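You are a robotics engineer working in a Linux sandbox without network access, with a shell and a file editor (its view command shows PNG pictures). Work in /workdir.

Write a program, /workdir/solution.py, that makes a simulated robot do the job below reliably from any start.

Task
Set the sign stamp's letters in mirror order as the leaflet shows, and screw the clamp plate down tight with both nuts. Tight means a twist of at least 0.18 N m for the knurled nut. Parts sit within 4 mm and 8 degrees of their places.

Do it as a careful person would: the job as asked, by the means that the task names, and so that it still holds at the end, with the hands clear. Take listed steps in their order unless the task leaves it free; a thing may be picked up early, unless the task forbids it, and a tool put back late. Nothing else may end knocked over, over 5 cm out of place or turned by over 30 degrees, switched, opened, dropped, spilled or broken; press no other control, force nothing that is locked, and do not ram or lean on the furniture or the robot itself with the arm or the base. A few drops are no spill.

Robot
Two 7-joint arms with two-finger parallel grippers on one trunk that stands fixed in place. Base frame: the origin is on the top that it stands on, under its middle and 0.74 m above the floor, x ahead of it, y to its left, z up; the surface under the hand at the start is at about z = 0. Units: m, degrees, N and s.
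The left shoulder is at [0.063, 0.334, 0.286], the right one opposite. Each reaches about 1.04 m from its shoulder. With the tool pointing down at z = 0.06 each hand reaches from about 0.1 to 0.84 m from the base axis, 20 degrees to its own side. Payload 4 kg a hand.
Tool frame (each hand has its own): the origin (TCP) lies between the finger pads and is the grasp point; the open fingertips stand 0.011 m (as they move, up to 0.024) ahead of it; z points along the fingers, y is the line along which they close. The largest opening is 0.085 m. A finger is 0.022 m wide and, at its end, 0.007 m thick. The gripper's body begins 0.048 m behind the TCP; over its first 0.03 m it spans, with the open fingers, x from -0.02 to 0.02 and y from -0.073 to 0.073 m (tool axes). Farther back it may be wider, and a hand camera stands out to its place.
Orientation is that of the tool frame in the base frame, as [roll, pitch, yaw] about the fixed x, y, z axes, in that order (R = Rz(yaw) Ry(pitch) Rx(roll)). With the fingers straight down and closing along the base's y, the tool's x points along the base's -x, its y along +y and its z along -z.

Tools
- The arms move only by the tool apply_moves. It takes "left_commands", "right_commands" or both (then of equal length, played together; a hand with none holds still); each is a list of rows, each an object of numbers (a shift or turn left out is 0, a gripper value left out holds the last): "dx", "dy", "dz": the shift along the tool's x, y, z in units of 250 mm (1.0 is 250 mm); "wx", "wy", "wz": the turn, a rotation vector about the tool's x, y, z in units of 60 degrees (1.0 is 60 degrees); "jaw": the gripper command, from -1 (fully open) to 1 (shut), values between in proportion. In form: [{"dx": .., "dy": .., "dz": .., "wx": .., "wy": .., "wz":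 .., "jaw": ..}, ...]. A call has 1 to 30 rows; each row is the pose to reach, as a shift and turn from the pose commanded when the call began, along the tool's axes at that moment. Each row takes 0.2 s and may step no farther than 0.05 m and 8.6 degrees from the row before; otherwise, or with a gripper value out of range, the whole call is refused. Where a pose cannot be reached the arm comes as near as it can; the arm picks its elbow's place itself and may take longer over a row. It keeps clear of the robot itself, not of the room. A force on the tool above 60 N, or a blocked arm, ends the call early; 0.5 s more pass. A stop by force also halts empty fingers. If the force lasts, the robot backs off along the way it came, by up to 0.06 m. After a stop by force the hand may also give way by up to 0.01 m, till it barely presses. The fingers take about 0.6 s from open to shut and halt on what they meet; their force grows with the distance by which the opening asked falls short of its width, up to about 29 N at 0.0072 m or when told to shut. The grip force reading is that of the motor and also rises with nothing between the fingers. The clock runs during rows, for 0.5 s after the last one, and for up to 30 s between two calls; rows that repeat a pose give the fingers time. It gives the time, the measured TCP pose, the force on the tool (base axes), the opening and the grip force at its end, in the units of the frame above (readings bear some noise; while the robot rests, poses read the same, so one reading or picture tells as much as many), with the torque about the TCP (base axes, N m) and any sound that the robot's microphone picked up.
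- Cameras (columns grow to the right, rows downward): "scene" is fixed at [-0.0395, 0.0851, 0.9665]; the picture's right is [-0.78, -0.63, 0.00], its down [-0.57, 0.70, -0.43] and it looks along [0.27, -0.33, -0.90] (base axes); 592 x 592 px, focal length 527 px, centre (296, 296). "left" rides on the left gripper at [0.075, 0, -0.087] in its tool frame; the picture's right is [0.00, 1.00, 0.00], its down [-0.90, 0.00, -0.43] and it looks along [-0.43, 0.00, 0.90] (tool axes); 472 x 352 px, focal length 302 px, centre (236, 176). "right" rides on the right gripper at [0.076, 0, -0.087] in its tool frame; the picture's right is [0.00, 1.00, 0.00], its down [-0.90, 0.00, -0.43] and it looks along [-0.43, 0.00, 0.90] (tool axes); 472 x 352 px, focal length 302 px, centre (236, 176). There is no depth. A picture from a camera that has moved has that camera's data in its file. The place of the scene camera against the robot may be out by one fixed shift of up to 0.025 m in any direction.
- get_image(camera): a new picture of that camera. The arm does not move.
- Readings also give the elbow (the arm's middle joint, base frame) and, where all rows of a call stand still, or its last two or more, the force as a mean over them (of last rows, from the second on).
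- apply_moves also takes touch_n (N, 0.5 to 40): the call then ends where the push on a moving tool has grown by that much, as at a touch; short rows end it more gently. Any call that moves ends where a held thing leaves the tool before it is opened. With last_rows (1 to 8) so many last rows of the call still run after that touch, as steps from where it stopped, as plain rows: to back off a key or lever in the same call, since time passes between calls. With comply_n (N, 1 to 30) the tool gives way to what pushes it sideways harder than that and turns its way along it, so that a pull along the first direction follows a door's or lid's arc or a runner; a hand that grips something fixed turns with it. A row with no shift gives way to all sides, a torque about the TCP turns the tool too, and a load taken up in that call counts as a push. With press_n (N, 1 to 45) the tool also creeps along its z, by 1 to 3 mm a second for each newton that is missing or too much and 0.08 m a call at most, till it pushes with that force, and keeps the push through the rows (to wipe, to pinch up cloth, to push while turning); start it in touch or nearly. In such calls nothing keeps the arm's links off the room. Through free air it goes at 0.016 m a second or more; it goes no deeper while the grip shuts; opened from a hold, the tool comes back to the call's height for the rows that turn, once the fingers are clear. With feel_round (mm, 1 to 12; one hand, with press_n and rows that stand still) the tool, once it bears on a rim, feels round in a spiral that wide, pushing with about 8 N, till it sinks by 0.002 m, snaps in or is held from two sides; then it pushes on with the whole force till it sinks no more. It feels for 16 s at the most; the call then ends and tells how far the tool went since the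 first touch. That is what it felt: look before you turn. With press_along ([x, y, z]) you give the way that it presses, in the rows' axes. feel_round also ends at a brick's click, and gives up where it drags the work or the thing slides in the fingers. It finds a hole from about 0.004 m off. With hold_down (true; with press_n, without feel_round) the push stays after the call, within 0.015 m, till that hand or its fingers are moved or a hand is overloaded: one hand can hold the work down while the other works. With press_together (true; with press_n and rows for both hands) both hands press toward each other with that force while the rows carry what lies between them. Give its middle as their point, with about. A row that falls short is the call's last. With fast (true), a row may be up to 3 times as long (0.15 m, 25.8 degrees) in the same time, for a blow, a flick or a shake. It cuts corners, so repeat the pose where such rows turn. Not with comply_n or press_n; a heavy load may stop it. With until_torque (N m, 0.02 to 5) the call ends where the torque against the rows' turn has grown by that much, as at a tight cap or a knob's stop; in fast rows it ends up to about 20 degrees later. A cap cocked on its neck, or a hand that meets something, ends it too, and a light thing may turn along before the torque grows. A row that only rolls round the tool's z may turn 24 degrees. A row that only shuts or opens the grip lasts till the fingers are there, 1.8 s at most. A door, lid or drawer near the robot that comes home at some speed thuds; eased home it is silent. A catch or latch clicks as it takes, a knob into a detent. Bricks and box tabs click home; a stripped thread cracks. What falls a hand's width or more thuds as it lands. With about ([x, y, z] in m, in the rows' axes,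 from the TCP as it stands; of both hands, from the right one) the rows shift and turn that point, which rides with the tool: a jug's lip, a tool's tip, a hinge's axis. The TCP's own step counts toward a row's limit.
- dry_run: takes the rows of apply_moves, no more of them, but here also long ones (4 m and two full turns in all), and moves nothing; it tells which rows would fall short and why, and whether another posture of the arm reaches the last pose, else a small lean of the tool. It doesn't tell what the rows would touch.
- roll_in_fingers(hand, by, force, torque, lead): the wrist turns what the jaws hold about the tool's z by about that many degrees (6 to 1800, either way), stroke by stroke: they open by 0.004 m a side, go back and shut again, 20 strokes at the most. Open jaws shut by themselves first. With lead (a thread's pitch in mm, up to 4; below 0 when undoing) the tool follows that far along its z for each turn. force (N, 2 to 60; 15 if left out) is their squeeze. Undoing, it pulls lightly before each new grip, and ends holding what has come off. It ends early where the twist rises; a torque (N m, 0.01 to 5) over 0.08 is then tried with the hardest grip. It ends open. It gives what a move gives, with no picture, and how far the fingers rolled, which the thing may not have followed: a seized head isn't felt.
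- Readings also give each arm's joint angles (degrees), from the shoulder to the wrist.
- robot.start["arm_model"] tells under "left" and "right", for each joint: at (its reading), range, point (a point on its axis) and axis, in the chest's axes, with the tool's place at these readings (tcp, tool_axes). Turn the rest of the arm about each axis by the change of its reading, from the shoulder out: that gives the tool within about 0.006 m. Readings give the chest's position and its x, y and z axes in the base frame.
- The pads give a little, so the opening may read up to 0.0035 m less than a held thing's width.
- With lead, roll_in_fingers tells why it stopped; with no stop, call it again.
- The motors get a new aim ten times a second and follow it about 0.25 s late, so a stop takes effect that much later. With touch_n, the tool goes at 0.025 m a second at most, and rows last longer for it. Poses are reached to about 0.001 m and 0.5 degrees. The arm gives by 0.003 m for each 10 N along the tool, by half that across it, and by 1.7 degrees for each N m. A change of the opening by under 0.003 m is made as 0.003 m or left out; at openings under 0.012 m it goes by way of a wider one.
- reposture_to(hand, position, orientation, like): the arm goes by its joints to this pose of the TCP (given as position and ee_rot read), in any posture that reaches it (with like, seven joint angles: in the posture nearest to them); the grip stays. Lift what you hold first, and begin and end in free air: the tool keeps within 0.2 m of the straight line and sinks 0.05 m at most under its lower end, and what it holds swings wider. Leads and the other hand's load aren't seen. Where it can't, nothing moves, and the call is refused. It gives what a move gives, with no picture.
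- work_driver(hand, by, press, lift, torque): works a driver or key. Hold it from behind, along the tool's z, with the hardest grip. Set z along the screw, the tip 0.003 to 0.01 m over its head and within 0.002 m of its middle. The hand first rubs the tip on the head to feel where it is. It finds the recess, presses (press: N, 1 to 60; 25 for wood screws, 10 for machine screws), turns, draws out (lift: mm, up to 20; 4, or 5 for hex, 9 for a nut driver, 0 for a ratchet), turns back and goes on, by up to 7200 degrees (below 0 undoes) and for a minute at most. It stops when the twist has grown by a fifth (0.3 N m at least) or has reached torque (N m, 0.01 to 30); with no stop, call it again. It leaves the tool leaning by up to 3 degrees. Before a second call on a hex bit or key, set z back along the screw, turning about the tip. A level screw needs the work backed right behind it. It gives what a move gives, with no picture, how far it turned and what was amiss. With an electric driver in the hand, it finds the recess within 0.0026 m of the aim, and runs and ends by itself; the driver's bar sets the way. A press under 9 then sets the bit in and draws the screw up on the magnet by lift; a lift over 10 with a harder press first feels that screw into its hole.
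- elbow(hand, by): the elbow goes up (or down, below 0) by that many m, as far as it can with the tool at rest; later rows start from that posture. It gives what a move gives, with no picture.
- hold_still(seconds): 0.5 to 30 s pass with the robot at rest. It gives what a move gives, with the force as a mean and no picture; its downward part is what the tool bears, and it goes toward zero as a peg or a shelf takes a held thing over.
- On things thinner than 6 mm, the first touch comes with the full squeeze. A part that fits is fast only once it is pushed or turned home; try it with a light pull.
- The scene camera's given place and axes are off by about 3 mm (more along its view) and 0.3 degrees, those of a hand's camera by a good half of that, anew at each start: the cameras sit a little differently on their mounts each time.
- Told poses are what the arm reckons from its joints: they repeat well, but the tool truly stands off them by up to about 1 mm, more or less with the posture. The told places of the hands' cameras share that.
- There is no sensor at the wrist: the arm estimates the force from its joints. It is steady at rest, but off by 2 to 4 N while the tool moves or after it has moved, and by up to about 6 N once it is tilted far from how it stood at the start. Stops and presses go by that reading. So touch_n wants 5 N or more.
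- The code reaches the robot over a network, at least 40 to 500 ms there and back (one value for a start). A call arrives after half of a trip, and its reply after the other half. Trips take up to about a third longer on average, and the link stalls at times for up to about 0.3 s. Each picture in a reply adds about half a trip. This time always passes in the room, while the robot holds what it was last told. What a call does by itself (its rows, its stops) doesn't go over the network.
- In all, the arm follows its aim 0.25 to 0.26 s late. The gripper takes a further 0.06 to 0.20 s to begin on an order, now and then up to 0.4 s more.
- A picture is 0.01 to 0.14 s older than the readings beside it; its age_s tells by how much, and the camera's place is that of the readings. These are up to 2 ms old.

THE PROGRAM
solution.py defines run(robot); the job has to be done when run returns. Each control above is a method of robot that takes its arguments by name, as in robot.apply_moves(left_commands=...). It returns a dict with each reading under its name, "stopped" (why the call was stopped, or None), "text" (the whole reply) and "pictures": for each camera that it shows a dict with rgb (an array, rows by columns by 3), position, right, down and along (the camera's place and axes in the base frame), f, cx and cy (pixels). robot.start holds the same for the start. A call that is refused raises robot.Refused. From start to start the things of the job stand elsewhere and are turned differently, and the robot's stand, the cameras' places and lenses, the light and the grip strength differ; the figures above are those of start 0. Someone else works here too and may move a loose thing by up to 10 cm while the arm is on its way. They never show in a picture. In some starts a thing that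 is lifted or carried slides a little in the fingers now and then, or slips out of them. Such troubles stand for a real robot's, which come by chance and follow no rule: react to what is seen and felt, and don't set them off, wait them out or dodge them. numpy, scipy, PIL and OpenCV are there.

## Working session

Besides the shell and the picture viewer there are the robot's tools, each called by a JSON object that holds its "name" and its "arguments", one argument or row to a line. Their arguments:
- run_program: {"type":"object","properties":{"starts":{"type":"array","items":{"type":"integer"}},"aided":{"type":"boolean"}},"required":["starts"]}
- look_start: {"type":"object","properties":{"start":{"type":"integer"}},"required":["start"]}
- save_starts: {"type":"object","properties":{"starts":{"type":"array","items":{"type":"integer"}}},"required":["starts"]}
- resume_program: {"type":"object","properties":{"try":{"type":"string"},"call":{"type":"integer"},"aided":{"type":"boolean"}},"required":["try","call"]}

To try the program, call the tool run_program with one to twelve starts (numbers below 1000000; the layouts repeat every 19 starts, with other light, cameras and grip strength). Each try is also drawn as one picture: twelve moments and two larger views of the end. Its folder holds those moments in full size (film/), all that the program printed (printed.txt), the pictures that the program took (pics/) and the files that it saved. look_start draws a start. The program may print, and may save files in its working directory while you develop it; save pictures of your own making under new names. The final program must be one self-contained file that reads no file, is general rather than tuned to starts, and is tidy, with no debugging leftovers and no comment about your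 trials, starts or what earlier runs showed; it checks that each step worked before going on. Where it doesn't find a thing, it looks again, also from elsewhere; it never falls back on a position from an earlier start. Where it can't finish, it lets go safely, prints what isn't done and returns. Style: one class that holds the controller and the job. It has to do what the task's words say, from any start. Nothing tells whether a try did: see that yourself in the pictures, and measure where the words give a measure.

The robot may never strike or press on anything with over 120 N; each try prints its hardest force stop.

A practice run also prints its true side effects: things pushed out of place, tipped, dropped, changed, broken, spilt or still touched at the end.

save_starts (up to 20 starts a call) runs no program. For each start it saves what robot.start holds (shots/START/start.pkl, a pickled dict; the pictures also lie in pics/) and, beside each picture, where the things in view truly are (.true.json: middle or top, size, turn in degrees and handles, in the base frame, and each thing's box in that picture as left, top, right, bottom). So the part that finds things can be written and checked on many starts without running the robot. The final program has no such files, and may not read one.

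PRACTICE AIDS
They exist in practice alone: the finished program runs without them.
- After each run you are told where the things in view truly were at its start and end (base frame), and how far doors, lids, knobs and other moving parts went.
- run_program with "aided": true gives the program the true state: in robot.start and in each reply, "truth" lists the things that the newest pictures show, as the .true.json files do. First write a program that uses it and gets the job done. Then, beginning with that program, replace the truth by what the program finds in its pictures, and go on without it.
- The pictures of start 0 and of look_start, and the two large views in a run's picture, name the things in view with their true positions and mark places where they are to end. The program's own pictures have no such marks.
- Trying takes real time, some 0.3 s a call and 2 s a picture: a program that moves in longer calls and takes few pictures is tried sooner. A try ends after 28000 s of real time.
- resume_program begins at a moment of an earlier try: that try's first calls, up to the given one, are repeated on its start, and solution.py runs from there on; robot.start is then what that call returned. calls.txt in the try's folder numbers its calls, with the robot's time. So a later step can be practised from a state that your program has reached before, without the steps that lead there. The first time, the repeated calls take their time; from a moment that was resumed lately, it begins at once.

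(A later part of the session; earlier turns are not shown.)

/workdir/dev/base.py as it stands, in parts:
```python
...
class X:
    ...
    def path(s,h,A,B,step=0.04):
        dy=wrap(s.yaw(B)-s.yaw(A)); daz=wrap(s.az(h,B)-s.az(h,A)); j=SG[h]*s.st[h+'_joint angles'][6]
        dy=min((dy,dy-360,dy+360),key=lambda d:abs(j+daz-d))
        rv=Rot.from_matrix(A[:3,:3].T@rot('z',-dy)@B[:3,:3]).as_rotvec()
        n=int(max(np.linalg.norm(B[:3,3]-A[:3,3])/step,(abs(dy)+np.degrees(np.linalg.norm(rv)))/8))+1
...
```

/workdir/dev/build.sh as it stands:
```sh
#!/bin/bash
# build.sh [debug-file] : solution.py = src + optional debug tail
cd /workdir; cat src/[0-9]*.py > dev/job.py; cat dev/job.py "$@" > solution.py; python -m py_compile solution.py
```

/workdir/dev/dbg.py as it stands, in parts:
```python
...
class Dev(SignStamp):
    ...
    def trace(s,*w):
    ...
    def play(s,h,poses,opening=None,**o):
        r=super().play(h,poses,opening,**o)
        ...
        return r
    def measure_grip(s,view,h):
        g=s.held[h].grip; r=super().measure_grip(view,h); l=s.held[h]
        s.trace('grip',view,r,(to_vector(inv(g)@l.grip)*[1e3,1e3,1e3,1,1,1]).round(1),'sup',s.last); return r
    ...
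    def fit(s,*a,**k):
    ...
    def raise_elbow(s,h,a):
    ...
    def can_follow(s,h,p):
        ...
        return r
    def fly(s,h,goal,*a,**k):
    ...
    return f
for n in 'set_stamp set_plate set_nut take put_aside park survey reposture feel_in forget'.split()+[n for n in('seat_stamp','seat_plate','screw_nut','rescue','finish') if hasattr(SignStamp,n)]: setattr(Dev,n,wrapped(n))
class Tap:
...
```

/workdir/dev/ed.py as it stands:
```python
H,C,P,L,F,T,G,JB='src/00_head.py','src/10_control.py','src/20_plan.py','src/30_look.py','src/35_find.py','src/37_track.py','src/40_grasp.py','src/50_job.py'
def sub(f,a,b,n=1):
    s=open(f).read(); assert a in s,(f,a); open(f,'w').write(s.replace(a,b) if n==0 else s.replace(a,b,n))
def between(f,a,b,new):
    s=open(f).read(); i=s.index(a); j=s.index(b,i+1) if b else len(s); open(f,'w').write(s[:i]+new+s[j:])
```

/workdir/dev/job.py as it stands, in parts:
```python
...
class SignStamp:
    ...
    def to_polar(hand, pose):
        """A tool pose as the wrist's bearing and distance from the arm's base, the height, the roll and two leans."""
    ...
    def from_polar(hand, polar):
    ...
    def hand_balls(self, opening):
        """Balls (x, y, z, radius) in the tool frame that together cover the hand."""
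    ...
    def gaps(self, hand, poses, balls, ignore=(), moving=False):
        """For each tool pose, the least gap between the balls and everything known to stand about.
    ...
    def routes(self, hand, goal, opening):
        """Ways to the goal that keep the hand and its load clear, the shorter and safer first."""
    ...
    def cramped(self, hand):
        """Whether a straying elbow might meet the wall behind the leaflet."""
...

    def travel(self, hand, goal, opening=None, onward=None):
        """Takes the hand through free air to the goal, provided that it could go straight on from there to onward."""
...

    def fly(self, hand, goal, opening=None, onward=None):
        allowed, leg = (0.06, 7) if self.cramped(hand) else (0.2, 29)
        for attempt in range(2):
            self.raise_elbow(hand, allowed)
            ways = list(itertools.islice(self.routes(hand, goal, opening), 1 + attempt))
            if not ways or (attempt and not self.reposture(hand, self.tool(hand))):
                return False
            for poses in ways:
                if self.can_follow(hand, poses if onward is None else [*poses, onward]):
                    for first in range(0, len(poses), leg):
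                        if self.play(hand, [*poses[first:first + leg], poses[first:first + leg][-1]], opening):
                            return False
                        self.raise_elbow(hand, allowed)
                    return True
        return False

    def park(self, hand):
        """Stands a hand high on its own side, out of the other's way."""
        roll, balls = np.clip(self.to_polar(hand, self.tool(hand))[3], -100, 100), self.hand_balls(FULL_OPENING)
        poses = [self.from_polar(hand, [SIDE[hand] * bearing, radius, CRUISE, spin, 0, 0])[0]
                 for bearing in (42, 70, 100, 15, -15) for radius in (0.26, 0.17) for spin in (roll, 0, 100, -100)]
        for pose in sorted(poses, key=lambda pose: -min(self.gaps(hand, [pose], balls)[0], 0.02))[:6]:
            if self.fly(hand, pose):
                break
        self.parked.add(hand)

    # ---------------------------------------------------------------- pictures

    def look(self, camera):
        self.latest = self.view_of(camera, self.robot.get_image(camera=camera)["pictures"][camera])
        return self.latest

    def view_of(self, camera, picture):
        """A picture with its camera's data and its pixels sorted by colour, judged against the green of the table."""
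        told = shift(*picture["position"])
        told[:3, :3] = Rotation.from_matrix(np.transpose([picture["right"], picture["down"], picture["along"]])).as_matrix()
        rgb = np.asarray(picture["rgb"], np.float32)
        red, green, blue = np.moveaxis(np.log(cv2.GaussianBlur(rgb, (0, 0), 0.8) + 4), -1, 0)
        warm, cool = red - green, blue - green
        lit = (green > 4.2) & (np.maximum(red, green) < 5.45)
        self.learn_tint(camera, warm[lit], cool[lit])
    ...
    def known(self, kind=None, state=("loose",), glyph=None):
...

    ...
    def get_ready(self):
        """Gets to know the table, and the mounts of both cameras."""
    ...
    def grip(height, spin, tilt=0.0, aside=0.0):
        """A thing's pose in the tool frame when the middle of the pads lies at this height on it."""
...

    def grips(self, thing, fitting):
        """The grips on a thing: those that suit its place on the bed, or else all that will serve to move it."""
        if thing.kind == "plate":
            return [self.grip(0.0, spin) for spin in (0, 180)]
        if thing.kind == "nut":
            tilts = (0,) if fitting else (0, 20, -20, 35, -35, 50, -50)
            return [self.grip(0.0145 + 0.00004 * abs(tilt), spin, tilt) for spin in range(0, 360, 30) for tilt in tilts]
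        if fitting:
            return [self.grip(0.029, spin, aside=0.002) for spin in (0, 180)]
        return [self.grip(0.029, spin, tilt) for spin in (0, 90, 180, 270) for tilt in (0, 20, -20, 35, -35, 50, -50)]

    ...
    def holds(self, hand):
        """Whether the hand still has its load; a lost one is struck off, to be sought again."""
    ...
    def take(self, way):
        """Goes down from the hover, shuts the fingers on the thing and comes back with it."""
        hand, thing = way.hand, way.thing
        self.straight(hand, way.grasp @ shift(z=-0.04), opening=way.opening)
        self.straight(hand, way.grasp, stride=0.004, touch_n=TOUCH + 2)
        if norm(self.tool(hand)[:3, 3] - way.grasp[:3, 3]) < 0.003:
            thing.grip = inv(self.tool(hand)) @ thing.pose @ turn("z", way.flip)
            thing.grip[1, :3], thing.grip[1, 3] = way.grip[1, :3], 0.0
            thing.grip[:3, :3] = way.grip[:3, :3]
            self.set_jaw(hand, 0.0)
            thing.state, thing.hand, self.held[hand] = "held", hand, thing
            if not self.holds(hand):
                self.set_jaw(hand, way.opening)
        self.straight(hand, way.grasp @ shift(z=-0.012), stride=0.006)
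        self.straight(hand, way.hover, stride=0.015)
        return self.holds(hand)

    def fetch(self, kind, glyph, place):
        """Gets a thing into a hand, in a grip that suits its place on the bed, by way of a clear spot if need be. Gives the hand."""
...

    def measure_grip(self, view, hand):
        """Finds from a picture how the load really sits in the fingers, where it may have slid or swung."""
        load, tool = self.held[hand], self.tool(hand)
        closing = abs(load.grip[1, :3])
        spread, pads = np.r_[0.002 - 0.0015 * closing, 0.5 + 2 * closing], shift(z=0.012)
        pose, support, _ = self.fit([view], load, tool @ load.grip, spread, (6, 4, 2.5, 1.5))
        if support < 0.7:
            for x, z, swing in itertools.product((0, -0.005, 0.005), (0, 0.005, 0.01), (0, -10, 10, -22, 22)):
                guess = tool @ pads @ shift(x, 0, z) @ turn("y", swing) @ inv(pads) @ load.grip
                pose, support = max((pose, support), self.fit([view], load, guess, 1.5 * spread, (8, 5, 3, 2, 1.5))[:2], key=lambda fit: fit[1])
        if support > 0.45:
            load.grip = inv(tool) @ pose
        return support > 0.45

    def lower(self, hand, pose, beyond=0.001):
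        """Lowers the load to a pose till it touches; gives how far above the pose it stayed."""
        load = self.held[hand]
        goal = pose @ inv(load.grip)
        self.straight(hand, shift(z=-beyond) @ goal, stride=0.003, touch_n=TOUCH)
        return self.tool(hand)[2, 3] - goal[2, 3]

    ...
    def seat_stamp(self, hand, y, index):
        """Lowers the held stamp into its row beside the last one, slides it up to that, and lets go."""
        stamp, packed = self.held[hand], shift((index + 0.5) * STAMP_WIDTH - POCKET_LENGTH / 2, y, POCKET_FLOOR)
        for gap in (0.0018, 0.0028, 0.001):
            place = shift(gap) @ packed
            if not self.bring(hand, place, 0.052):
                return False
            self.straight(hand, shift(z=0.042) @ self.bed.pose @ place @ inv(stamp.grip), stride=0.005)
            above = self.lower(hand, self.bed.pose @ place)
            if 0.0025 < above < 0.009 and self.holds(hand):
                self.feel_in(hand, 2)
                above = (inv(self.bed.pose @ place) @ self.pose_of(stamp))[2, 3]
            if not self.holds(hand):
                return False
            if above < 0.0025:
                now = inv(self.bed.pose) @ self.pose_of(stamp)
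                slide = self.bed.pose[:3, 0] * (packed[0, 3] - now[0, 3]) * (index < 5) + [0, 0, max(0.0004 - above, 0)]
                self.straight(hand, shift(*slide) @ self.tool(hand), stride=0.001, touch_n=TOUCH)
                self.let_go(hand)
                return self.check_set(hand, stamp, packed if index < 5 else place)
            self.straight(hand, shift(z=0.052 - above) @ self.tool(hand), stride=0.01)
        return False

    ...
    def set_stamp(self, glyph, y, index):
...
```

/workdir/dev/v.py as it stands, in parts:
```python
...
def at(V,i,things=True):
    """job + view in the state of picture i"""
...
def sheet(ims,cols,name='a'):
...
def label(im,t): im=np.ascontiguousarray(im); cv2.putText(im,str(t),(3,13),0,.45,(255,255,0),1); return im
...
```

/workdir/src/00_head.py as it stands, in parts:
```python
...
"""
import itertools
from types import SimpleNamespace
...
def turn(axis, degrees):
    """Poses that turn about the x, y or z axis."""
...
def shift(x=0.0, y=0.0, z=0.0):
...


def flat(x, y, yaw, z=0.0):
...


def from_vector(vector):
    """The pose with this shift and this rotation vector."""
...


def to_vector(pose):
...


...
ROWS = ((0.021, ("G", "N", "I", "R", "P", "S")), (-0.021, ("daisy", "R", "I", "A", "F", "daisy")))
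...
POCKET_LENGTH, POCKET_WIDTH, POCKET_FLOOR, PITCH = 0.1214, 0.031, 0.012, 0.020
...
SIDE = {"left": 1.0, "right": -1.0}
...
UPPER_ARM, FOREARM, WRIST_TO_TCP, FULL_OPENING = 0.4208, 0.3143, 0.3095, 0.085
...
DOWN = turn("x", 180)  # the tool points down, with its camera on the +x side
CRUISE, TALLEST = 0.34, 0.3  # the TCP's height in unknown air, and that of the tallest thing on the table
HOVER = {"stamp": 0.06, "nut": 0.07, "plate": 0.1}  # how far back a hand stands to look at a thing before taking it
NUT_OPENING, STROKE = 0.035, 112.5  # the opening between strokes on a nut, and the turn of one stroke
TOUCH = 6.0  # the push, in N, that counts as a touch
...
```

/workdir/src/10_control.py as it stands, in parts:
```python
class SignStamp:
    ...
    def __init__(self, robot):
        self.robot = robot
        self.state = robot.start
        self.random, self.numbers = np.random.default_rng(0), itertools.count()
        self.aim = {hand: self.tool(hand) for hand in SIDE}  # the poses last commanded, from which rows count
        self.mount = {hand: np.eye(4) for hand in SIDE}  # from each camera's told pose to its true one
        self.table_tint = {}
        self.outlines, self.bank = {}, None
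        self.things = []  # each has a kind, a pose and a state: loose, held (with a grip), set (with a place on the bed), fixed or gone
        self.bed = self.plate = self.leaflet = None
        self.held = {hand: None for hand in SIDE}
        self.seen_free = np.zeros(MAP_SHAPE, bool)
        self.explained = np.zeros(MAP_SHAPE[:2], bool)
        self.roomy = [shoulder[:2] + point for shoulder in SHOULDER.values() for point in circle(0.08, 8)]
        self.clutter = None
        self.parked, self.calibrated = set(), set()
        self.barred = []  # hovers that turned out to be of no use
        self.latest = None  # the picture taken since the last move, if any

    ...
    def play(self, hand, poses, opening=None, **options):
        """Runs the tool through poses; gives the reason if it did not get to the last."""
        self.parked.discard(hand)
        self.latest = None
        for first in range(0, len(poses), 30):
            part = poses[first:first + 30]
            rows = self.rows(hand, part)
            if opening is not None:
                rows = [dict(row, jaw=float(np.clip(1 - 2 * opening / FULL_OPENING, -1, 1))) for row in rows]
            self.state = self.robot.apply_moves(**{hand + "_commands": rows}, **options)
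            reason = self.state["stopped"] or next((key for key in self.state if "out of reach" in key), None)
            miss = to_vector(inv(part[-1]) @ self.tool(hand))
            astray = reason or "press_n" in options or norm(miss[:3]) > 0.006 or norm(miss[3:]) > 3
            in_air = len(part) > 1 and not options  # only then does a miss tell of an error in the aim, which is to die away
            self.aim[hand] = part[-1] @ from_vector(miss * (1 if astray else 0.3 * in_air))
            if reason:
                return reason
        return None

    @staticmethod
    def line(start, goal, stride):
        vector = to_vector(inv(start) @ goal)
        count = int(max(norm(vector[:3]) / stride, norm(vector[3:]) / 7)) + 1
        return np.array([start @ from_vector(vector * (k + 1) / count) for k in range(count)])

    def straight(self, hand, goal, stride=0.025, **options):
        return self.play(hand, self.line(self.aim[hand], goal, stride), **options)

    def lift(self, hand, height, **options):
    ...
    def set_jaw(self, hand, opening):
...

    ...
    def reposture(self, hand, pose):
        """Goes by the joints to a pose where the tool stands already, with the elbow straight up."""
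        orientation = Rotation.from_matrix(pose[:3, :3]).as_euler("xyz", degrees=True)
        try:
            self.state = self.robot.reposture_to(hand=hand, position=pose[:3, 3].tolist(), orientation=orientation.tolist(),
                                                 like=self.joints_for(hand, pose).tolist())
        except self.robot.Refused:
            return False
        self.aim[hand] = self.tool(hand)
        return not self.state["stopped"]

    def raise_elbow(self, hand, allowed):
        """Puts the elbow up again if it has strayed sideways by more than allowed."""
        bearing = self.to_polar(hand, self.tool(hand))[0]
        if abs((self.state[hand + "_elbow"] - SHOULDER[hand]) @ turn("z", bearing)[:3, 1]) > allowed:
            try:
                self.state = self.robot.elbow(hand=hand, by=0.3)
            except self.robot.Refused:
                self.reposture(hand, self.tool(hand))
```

View /workdir/dev/a.png

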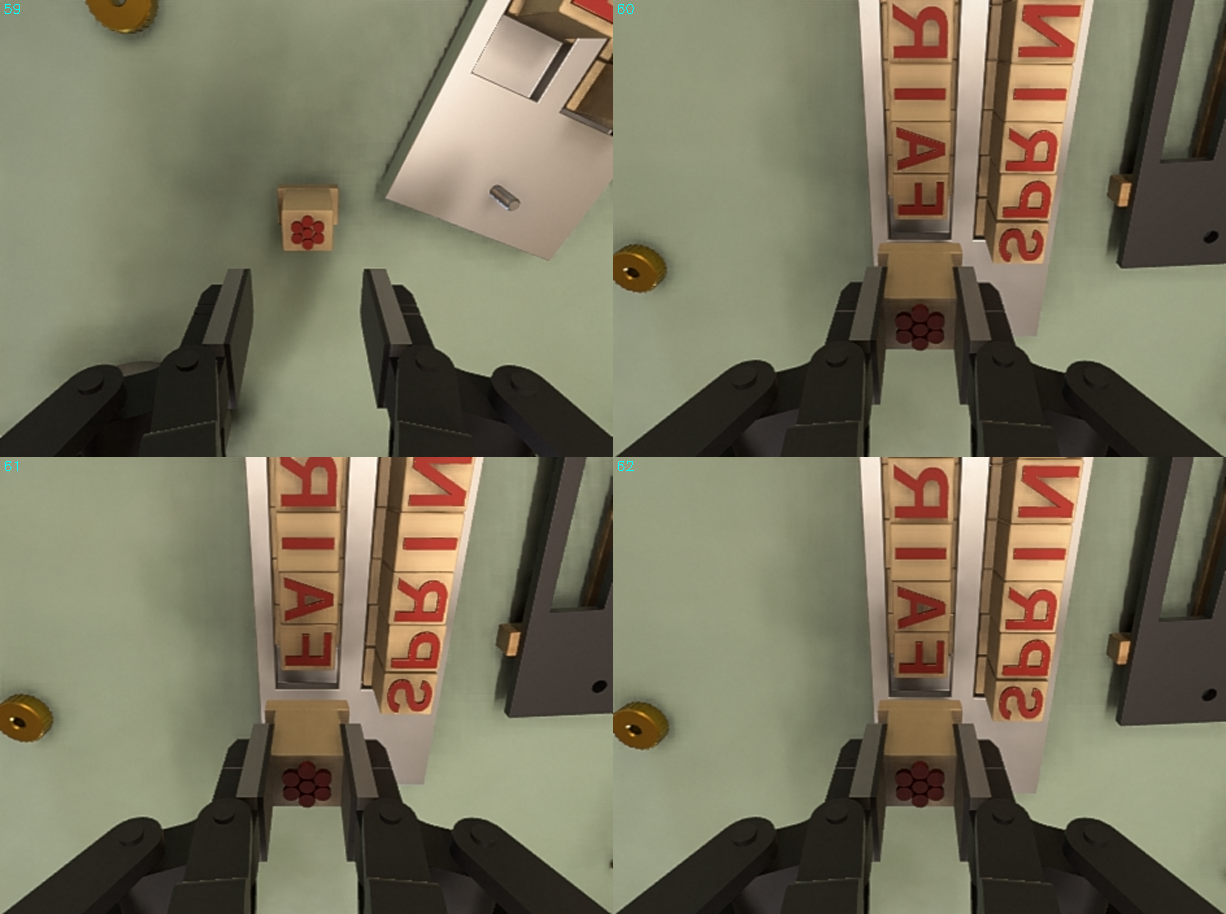

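```bash
cd /workdir && cat > /tmp/e1.py <<'EOF'
import sys; sys.path.insert(0,'dev')
from ed import *
sub(C,"""        self.mount = {hand""","""        self.doubt = {hand: 1.0 for hand in SIDE}  # the share of the next miss that is put down to an error in the aim
        self.mount = {hand""")
between(C,"            miss = to_vector(inv(part[-1])","            if reason:\n",'''            self.note_aim(hand, part[-1], reason or "press_n" in options, len(part) > 1 and not options and opening != 0)
''')
sub(C,"    @staticmethod\n    def line",'''    def note_aim(self, hand, goal, astray, in_air):
        """Keeps the commanded pose after a move. It is taken from the readings after a stop, and drawn towards them in free air."""
        miss, share = to_vector(inv(goal) @ self.tool(hand)), 0.0
        if astray or norm(miss[:3]) > 0.006 or norm(miss[3:]) > 3:
            share = self.doubt[hand] = 1.0
        elif in_air:
            share, self.doubt[hand] = self.doubt[hand], max(self.doubt[hand] / 2, 0.3)
        self.aim[hand] = goal @ from_vector(miss * share)

    @staticmethod
    def line''')
sub(C,"        self.aim[hand] = self.tool(hand)\n        return not","        self.note_aim(hand, pose, True, False)\n        return not")
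sub(C,"""            try:
                self.state = self.robot.elbow(hand=hand, by=0.3)
            except self.robot.Refused:
                self.reposture(hand, self.tool(hand))
""","""            with contextlib.suppress(self.robot.Refused):
                self.state = self.robot.elbow(hand=hand, by=0.3)
""")
sub(H,"import itertools","import contextlib\nimport itertools")
sub(H,"CRUISE, TALLEST = 0.34, 0.3  # the TCP's height in unknown air, and that of the tallest thing on the table\n","CRUISE, TALLEST = 0.34, 0.3  # the TCP's height in unknown air, and that of the tallest thing on the table\nUPRIGHT = 0.309  # the wrist's distance from the arm's base at which, at that height, the upper arm stands upright\n")
between(P,"    def fly(self",None,'''    def fly(self, hand, goal, opening=None, onward=None):
        wound = onward is not None and abs(self.state[hand + "_joint angles"][2]) > 80
        poses = None if wound else self.route(hand, goal, opening, onward)
        if poses is None:
            load = self.held[hand]
            self.unwind(hand)
            if load and not self.holds(hand):
                return False
            poses = self.route(hand, goal, opening, onward)
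        return poses is not None and self.follow(hand, poses, opening)

    def route(self, hand, goal, opening=None, onward=None):
        """A clear way to the goal that the arm can follow, if there is one."""
        self.raise_elbow(hand, 0.06 if self.cramped(hand) else 0.2)
        for poses in itertools.islice(self.routes(hand, goal, opening), 2):
            if self.can_follow(hand, poses if onward is None else [*poses, onward]):
                return poses
        return None

    def follow(self, hand, poses, opening=None):
        """Runs along a route leg by leg, and puts the elbow up again between the legs."""
        allowed, leg = (0.06, 7) if self.cramped(hand) else (0.2, 29)
        for first in range(0, len(poses), leg):
            if self.play(hand, [*poses[first:first + leg], poses[first:first + leg][-1]], opening):
                return False
            self.raise_elbow(hand, allowed)
        return True

    def high_poses(self, hand, bearings, radii):
        """The few roomiest of these poses in the high air, the earlier named first."""
        roll, balls = np.clip(self.to_polar(hand, self.tool(hand))[3], -100, 100), self.hand_balls(FULL_OPENING)
        poses = [self.from_polar(hand, [bearing, radius, CRUISE, spin, 0, 0])[0]
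                 for bearing in bearings for radius in radii for spin in (roll, 0, 100, -100)]
        return sorted(poses, key=lambda pose: -min(self.gaps(hand, [pose], balls)[0], 0.02))[:6]

    def unwind(self, hand):
        """Takes the hand to where the upper arm stands upright; there the shoulder can turn back without moving the rest."""
        bearing = self.to_polar(hand, self.tool(hand))[0]
        for pose in self.high_poses(hand, bearing + np.array([0, 25, -25, 50, -50]), [UPRIGHT]):
            poses = self.route(hand, pose)
            if poses is not None:
                if self.follow(hand, poses):
                    self.raise_elbow(hand, 0.02)
                    self.reposture(hand, pose)
                return

    def park(self, hand):
        """Stands a hand high on its own side, out of the other's way."""
        for pose in self.high_poses(hand, SIDE[hand] * np.array([45, 70, 100, 15, -15]), [UPRIGHT, 0.17]):
            if self.fly(hand, pose):
                break
        self.parked.add(hand)
''')
sub(G,"aside=0.002","aside=0.004")
between(G,"    def measure_grip","    def lower",'''    def measure_grip(self, view, hand):
        """Finds from a picture how the load really sits in the fingers, where it may have slid or swung."""
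        load, tool = self.held[hand], self.tool(hand)
        closing, pads = abs(load.grip[1, :3]), shift(z=0.012)
        slid, swung = (np.r_[0.002 - 0.0015 * closing, 0.3 + swing * closing] for swing in (0.2, 3))
        pose, support, _ = self.fit([view], load, tool @ load.grip, slid, (6, 4, 2.5, 1.5))
        moves = itertools.product((0, -0.005, 0.005), (0, 0.005, 0.01), (0, -10, 10, -22, 22))
        for x, z, swing in moves if support < 0.7 else [(0, 0, 0)]:
            guess = tool @ pads @ shift(x, 0, z) @ turn("y", swing) @ inv(pads) @ load.grip
            other, its_support, _ = self.fit([view], load, guess, swung, (8, 5, 3, 2, 1.5))
            if its_support > support + 0.05:
                pose, support = other, its_support
        if support > 0.45:
            load.grip = inv(tool) @ pose
        return support > 0.45

''')
sub(JB,"if 0.0025 < above < 0.009 and","if 0.0025 < above < 0.021 and")
sub(JB,"""        self.set_jaw(hand, 0.0)
        before""","""        self.play(hand, [start, start], 0.0)
        before""")
sub('dev/dbg.py',"park survey reposture","park survey unwind reposture")
EOF
python /tmp/e1.py; cat > dev/x4.py <<'EOF'

class X(Dev):
    def do_job(s):
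        s.get_ready()
        for y,gl in ROWS[:1]:
            for i,g in enumerate(gl[:3]): s.set_stamp(g,y,i)
        R=np.random.default_rng(int(abs(s.bed.pose[0,3])*1e6)); done=[]
        todo=[(t.kind,t.glyph) for t in s.known() if t.kind!='plate']
        for k,(kind,g) in enumerate(todo):
            try: h=s.fetch(kind,g,shift(0.03,0.021,POCKET_FLOOR))
            except RuntimeError as e: s.trace(str(e)); continue
            l=s.held[h]; where=('table','bed','table','plate','bed')[k%5] if kind=='stamp' else ('bed','table')[k%2]
            if where=='table': G=shift(*R.uniform(-.01,.01,2),R.uniform(-.02,.03))@s.tool(h)
            else:
                base=s.bed.pose if where=='bed' else s.plate.pose@shift(z=-.014)
                G=base@flat(R.uniform(-.08,.08),R.uniform(-.03,.03),R.uniform(-20,20),.066)@inv(l.grip)
                if not s.travel(h,G): G=s.tool(h)
            s.straight(h,G); a=R.uniform(0,6.3); d=np.r_[np.cos(a),np.sin(a),0]*R.uniform(0,.015)
            s.play(h,[shift(*d*(j+1))@G for j in range(3)],.06); s.held[h]=None; l.state='gone'
            s.trace('DROP',kind,g,where,G)
            for j in range(3):
                pol=s.to_polar(h,shift(*G[:2,3],(.2,.14,.17)[j])@DOWN); pol[3]=np.clip(s.to_polar(h,G)[3]+(0,-60,60)[j],-150,150)
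                if s.travel(h,s.from_polar(h,pol)[0],.085): s.look(h); s.pics[-1]['drop']=(k,kind,g,where)
Dev=X
EOF
cat dev/dbg.py dev/x4.py > /tmp/tail.py && bash dev/build.sh /tmp/tail.py
```

```text
(no output)
```

{"name": "run_program", "arguments": {
  "starts": [4,7,10],
  "aided": true
}}

```text
start 4: the program ran to its end; ended at 587 s after 401 calls; force stops 0; side effects: none; picture: runs/022_start4/film.png
truly, at the start (base frame, m): type bed middle [0.266, -0.021, 0.018], turned -85.0 degrees; letter s stamp middle [0.218, -0.255, 0.019], turned -34.0 degrees; letter p stamp middle [0.438, 0.196, 0.019], turned 113.0 degrees; letter r stamp middle [0.326, -0.188, 0.019], turned -70.0 degrees; letter i stamp middle [0.29, 0.243, 0.019], turned 49.0 degrees; letter n stamp middle [0.17, -0.164, 0.019], turned -24.0 degrees; letter g stamp middle [0.479, -0.283, 0.019], turned -57.0 degrees; letter a stamp middle [0.324, 0.165, 0.019], turned 116.0 degrees; letter r stamp middle [0.413, -0.262, 0.019], turned -177.0 degrees; daisy stamp middle [0.226, -0.412, 0.019], turned 72.0 degrees; clamp plate middle [0.415, -0.032, 0.017], turned -76.0 degrees; knurled nut middle [0.415, 0.146, 0.005], turned 49.0 degrees; knurled nut middle [0.308, -0.417, 0.005], turned -20.0 degrees; plate rest middle [0.415, -0.032, 0.007], turned -76.0 degrees; leaflet middle [0.605, -0.031, 0.133], turned -89.0 degrees; printed fair sign middle [0.596, -0.34, 0.001], turned -96.0 degrees
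truly, at the end (base frame, m): type bed middle [0.266, -0.021, 0.018], turned -85.0 degrees; letter s stamp middle [0.23, -0.175, 0.01], turned 53.0 degrees; letter p stamp middle [0.249, -0.01, 0.028], turned -51.0 degrees; letter r stamp middle [0.358, -0.131, 0.01], turned -99.0 degrees; letter i stamp middle [0.268, -0.035, 0.03], turned 117.0 degrees; letter n stamp middle [0.284, 0.012, 0.03], turned 95.0 degrees; letter g stamp middle [0.283, 0.032, 0.03], turned -85.0 degrees; letter f stamp middle [0.355, -0.052, 0.013], turned -70.0 degrees; letter a stamp middle [0.327, 0.168, 0.019], turned 116.0 degrees; letter i stamp middle [0.286, -0.008, 0.03], turned 94.0 degrees; letter r stamp middle [0.403, 0.058, 0.033], turned -45.0 degrees; daisy stamp middle [0.26, -0.26, 0.019], turned 71.0 degrees; clamp plate middle [0.416, -0.031, 0.017], turned -75.0 degrees; knurled nut middle [0.239, -0.057, 0.021], turned -103.0 degrees; knurled nut middle [0.29, -0.435, 0.005], turned -6.0 degrees; plate rest middle [0.415, -0.032, 0.007], turned -76.0 degrees
end t 586.7 cpu 19

start 7: the program ran to its end; ended at 559 s after 349 calls; force stops 0; side effects: none; picture: runs/022_start7/film.png
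truly, at the start (base frame, m): type bed middle [0.29, -0.072, 0.018], turned 103.0 degrees; letter s stamp middle [0.41, -0.228, 0.019], turned -170.0 degrees; letter p stamp middle [0.422, 0.222, 0.019], turned -73.0 degrees; letter r stamp middle [0.426, -0.103, 0.019], turned 35.0 degrees; letter i stamp middle [0.333, 0.339, 0.019], turned -36.0 degrees; letter n stamp middle [0.159, -0.106, 0.019], turned 140.0 degrees; letter g stamp middle [0.18, -0.186, 0.019], turned 138.0 degrees; daisy stamp middle [0.363, 0.284, 0.019], turned 16.0 degrees; letter f stamp middle [0.201, 0.273, 0.019], turned -92.0 degrees; letter a stamp middle [0.239, 0.186, 0.019], turned -137.0 degrees; letter i stamp middle [0.17, 0.176, 0.019], turned -161.0 degrees; daisy stamp middle [0.471, -0.254, 0.019], turned 81.0 degrees; clamp plate middle [0.441, 0.063, 0.017], turned -90.0 degrees; knurled nut middle [0.274, 0.126, 0.005], turned -47.0 degrees; leaflet middle [0.619, 0.034, 0.133], turned -90.0 degrees; plate rest middle [0.441, 0.063, 0.007], turned -90.0 degrees
truly, at the end (base frame, m): type bed middle [0.29, -0.072, 0.018], turned 103.0 degrees; letter s stamp middle [0.416, -0.228, 0.019], turned -172.0 degrees; letter p stamp middle [0.303, 0.181, 0.01], turned -147.0 degrees; letter r stamp middle [0.42, -0.107, 0.019], turned 36.0 degrees; letter i stamp middle [0.308, -0.057, 0.03], turned -76.0 degrees; letter n stamp middle [0.303, -0.037, 0.03], turned 103.0 degrees; letter g stamp middle [0.299, -0.018, 0.03], turned -77.0 degrees; daisy stamp middle [0.309, 0.075, 0.013], turned -119.0 degrees; letter a stamp middle [0.281, -0.103, 0.026], turned 13.0 degrees; letter i stamp middle [0.216, 0.216, 0.013], turned 146.0 degrees; letter r stamp middle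 [0.296, -0.136, 0.037], turned -71.0 degrees; daisy stamp middle [0.436, 0.012, 0.03], turned -107.0 degrees; clamp plate middle [0.441, 0.063, 0.017], turned -90.0 degrees; knurled nut middle [0.272, 0.086, 0.005], turned -31.0 degrees; printed fair sign middle [0.596, -0.34, 0.001], turned -96.0 degrees; plate rest middle [0.441, 0.063, 0.007], turned -90.0 degrees
end t 558.3 cpu 20

start 10: the program ran to its end; ended at 579 s after 359 calls; force stops 0; side effects: none; picture: runs/022_start10/film.png
truly, at the start (base frame, m): type bed middle [0.28, -0.113, 0.018], turned -88.0 degrees; letter s stamp middle [0.193, -0.292, 0.019], turned 68.0 degrees; letter p stamp middle [0.264, 0.124, 0.019], turned -168.0 degrees; letter r stamp middle [0.393, -0.225, 0.019], turned -170.0 degrees; letter i stamp middle [0.417, 0.101, 0.019], turned -179.0 degrees; letter n stamp middle [0.174, -0.233, 0.019], turned -63.0 degrees; letter g stamp middle [0.392, -0.393, 0.019], turned 77.0 degrees; daisy stamp middle [0.409, 0.221, 0.019], turned 142.0 degrees; letter f stamp middle [0.259, 0.053, 0.019], turned -153.0 degrees; letter a stamp middle [0.284, 0.245, 0.019], turned -59.0 degrees; letter i stamp middle [0.194, -0.1, 0.019], turned -97.0 degrees; letter r stamp middle [0.282, -0.407, 0.019], turned -131.0 degrees; daisy stamp middle [0.313, -0.318, 0.019], turned -12.0 degrees; clamp plate middle [0.401, -0.069, 0.017], turned -97.0 degrees; knurled nut middle [0.175, 0.174, 0.005], turned -127.0 degrees; knurled nut middle [0.162, -0.155, 0.005], turned -57.0 degrees
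truly, at the end (base frame, m): type bed middle [0.281, -0.113, 0.018], turned -88.0 degrees; letter s stamp middle [0.198, -0.31, 0.01], turned -117.0 degrees; letter r stamp middle [0.425, -0.042, 0.039], turned -115.0 degrees; letter i stamp middle [0.451, 0.074, 0.01], turned -133.0 degrees; letter n stamp middle [0.301, -0.081, 0.03], turned 92.0 degrees; letter g stamp middle [0.3, -0.062, 0.03], turned -88.0 degrees; daisy stamp middle [0.424, -0.007, 0.039], turned -96.0 degrees; letter f stamp middle [0.258, -0.071, 0.031], turned 87.0 degrees; letter a stamp middle [0.263, 0.256, 0.01], turned 123.0 degrees; letter i stamp middle [0.301, -0.101, 0.03], turned 92.0 degrees; letter r stamp middle [0.265, -0.342, 0.019], turned -176.0 degrees; daisy stamp middle [0.257, -0.132, 0.029], turned -87.0 degrees; clamp plate middle [0.401, -0.069, 0.017], turned -97.0 degrees; knurled nut middle [0.304, -0.03, 0.024], turned 167.0 degrees; knurled nut middle [0.299, -0.145, 0.023], turned 55.0 degrees; plate rest middle [0.401, -0.069, 0.007], turned -97.0 degrees
end t 578.7 cpu 19
```

```bash
cd /workdir && grep -hE "unwind|reposture|FAIL|SOUND" runs/022_start*/log.txt | cut -c1-140 | head -30; python - <<'EOF'
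import sys; sys.path.insert(0,'/workdir/dev')
from v import *
ims=[]
for r in ('022_start4','022_start7','022_start10'):
    V=load(r); D=[i for i,v in enumerate(V) if 'drop' in v]; seen=set(); c=[]
    for i in D:
        if V[i]['drop'][0] not in seen and V[i]['drop'][3]!='table': seen.add(V[i]['drop'][0]); c.append(i)
    print(r,len(D),c)
    ims+=[label(V[i]['rgb'][...,::-1],f"{r[9:]}:{i} {V[i]['drop'][1:]}") for i in (c[0],c[-2],c[-1])]
sheet(ims,3)
EOF
```

```text
350  561.4 unwind left
352  565.3  reposture left P(0.1485 0.0339 0.3400 y-173.4 l0.0)
353  567.8 FLY FAIL left P(0.2592 -0.3436 0.2000 y-175.7 l0.0)
356  571.6 unwind left
358  576.1  reposture left P(0.1469 0.0335 0.3400 y-173.7 l0.0)
359  578.7 FLY FAIL left P(0.2592 -0.3436 0.1700 y-115.7 l0.0)
266  388.5 unwind left
269  390.8  reposture left P(0.3590 0.4078 0.3400 y114.6 l0.0)
355  519.9 DRY FAIL left [15.1, 0.31, 0.34, 40.3, -0.08, -0.06] [-73.49, 0.7, 0.04, 145.03, 0.0, -0.0]
356  519.9 DRY FAIL left [15.1, 0.31, 0.34, 40.3, -0.08, -0.06] [-73.49, 0.7, 0.04, 145.03, 0.0, -0.0]
356  519.9 unwind left
358  521.7  reposture left P(0.3583 0.4105 0.3400 y55.4 l0.0)
361  532.9 FLY FAIL left P(0.2585 -0.3397 0.1010 y71.5 l0.0)
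361  532.9 unwind left
364  537.7  reposture left P(0.3168 0.1582 0.3400 y63.8 l0.0)
129  218.4 SOUND heard: thud
022_start4 33 [32, 40, 44, 52, 60]
022_start7 33 [34, 42, 46, 54, 62, 66]
022_start10 31 [31, 39, 43, 51, 59, 63]
```

View /workdir/dev/a.png

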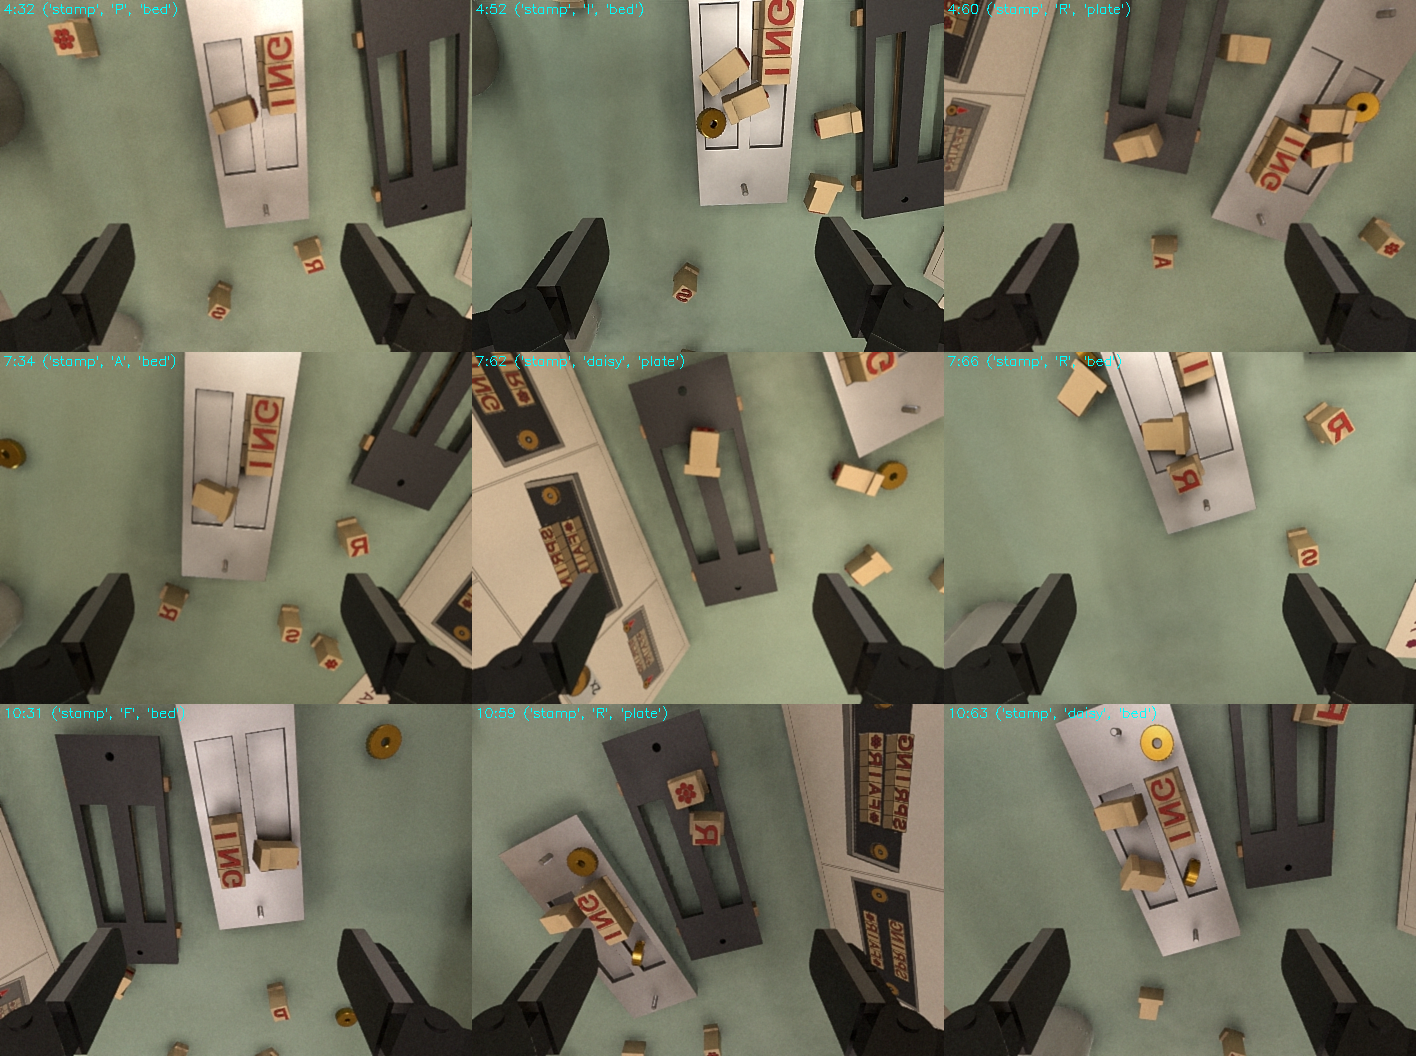

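```bash
cd /workdir && python - <<'EOF'
import sys; sys.path.insert(0,'/workdir/dev')
from v import *
ims=[]
for r,i in (('022_start4',52),('022_start7',62),('022_start10',63),('021_start3',25)):
    V=load(r); J,w=at(V,i)
    m=np.zeros_like(w.rgb); m[w.table]=(0,90,0); m[w.bright]=(150,150,150); m[w.dark]=(60,60,90); m[w.paper]=(255,255,255); m[w.wood]=(255,160,60); m[w.wood&w.paper]=(255,210,160); m[w.brass]=(255,255,0); m[w.redness>.13]=(255,0,0)
    ims+=[w.rgb[...,::-1],m[...,::-1]]
sheet([ims[k] for k in (0,2,4,1,3,5)],3)
EOF
```

```text
(no output)
```

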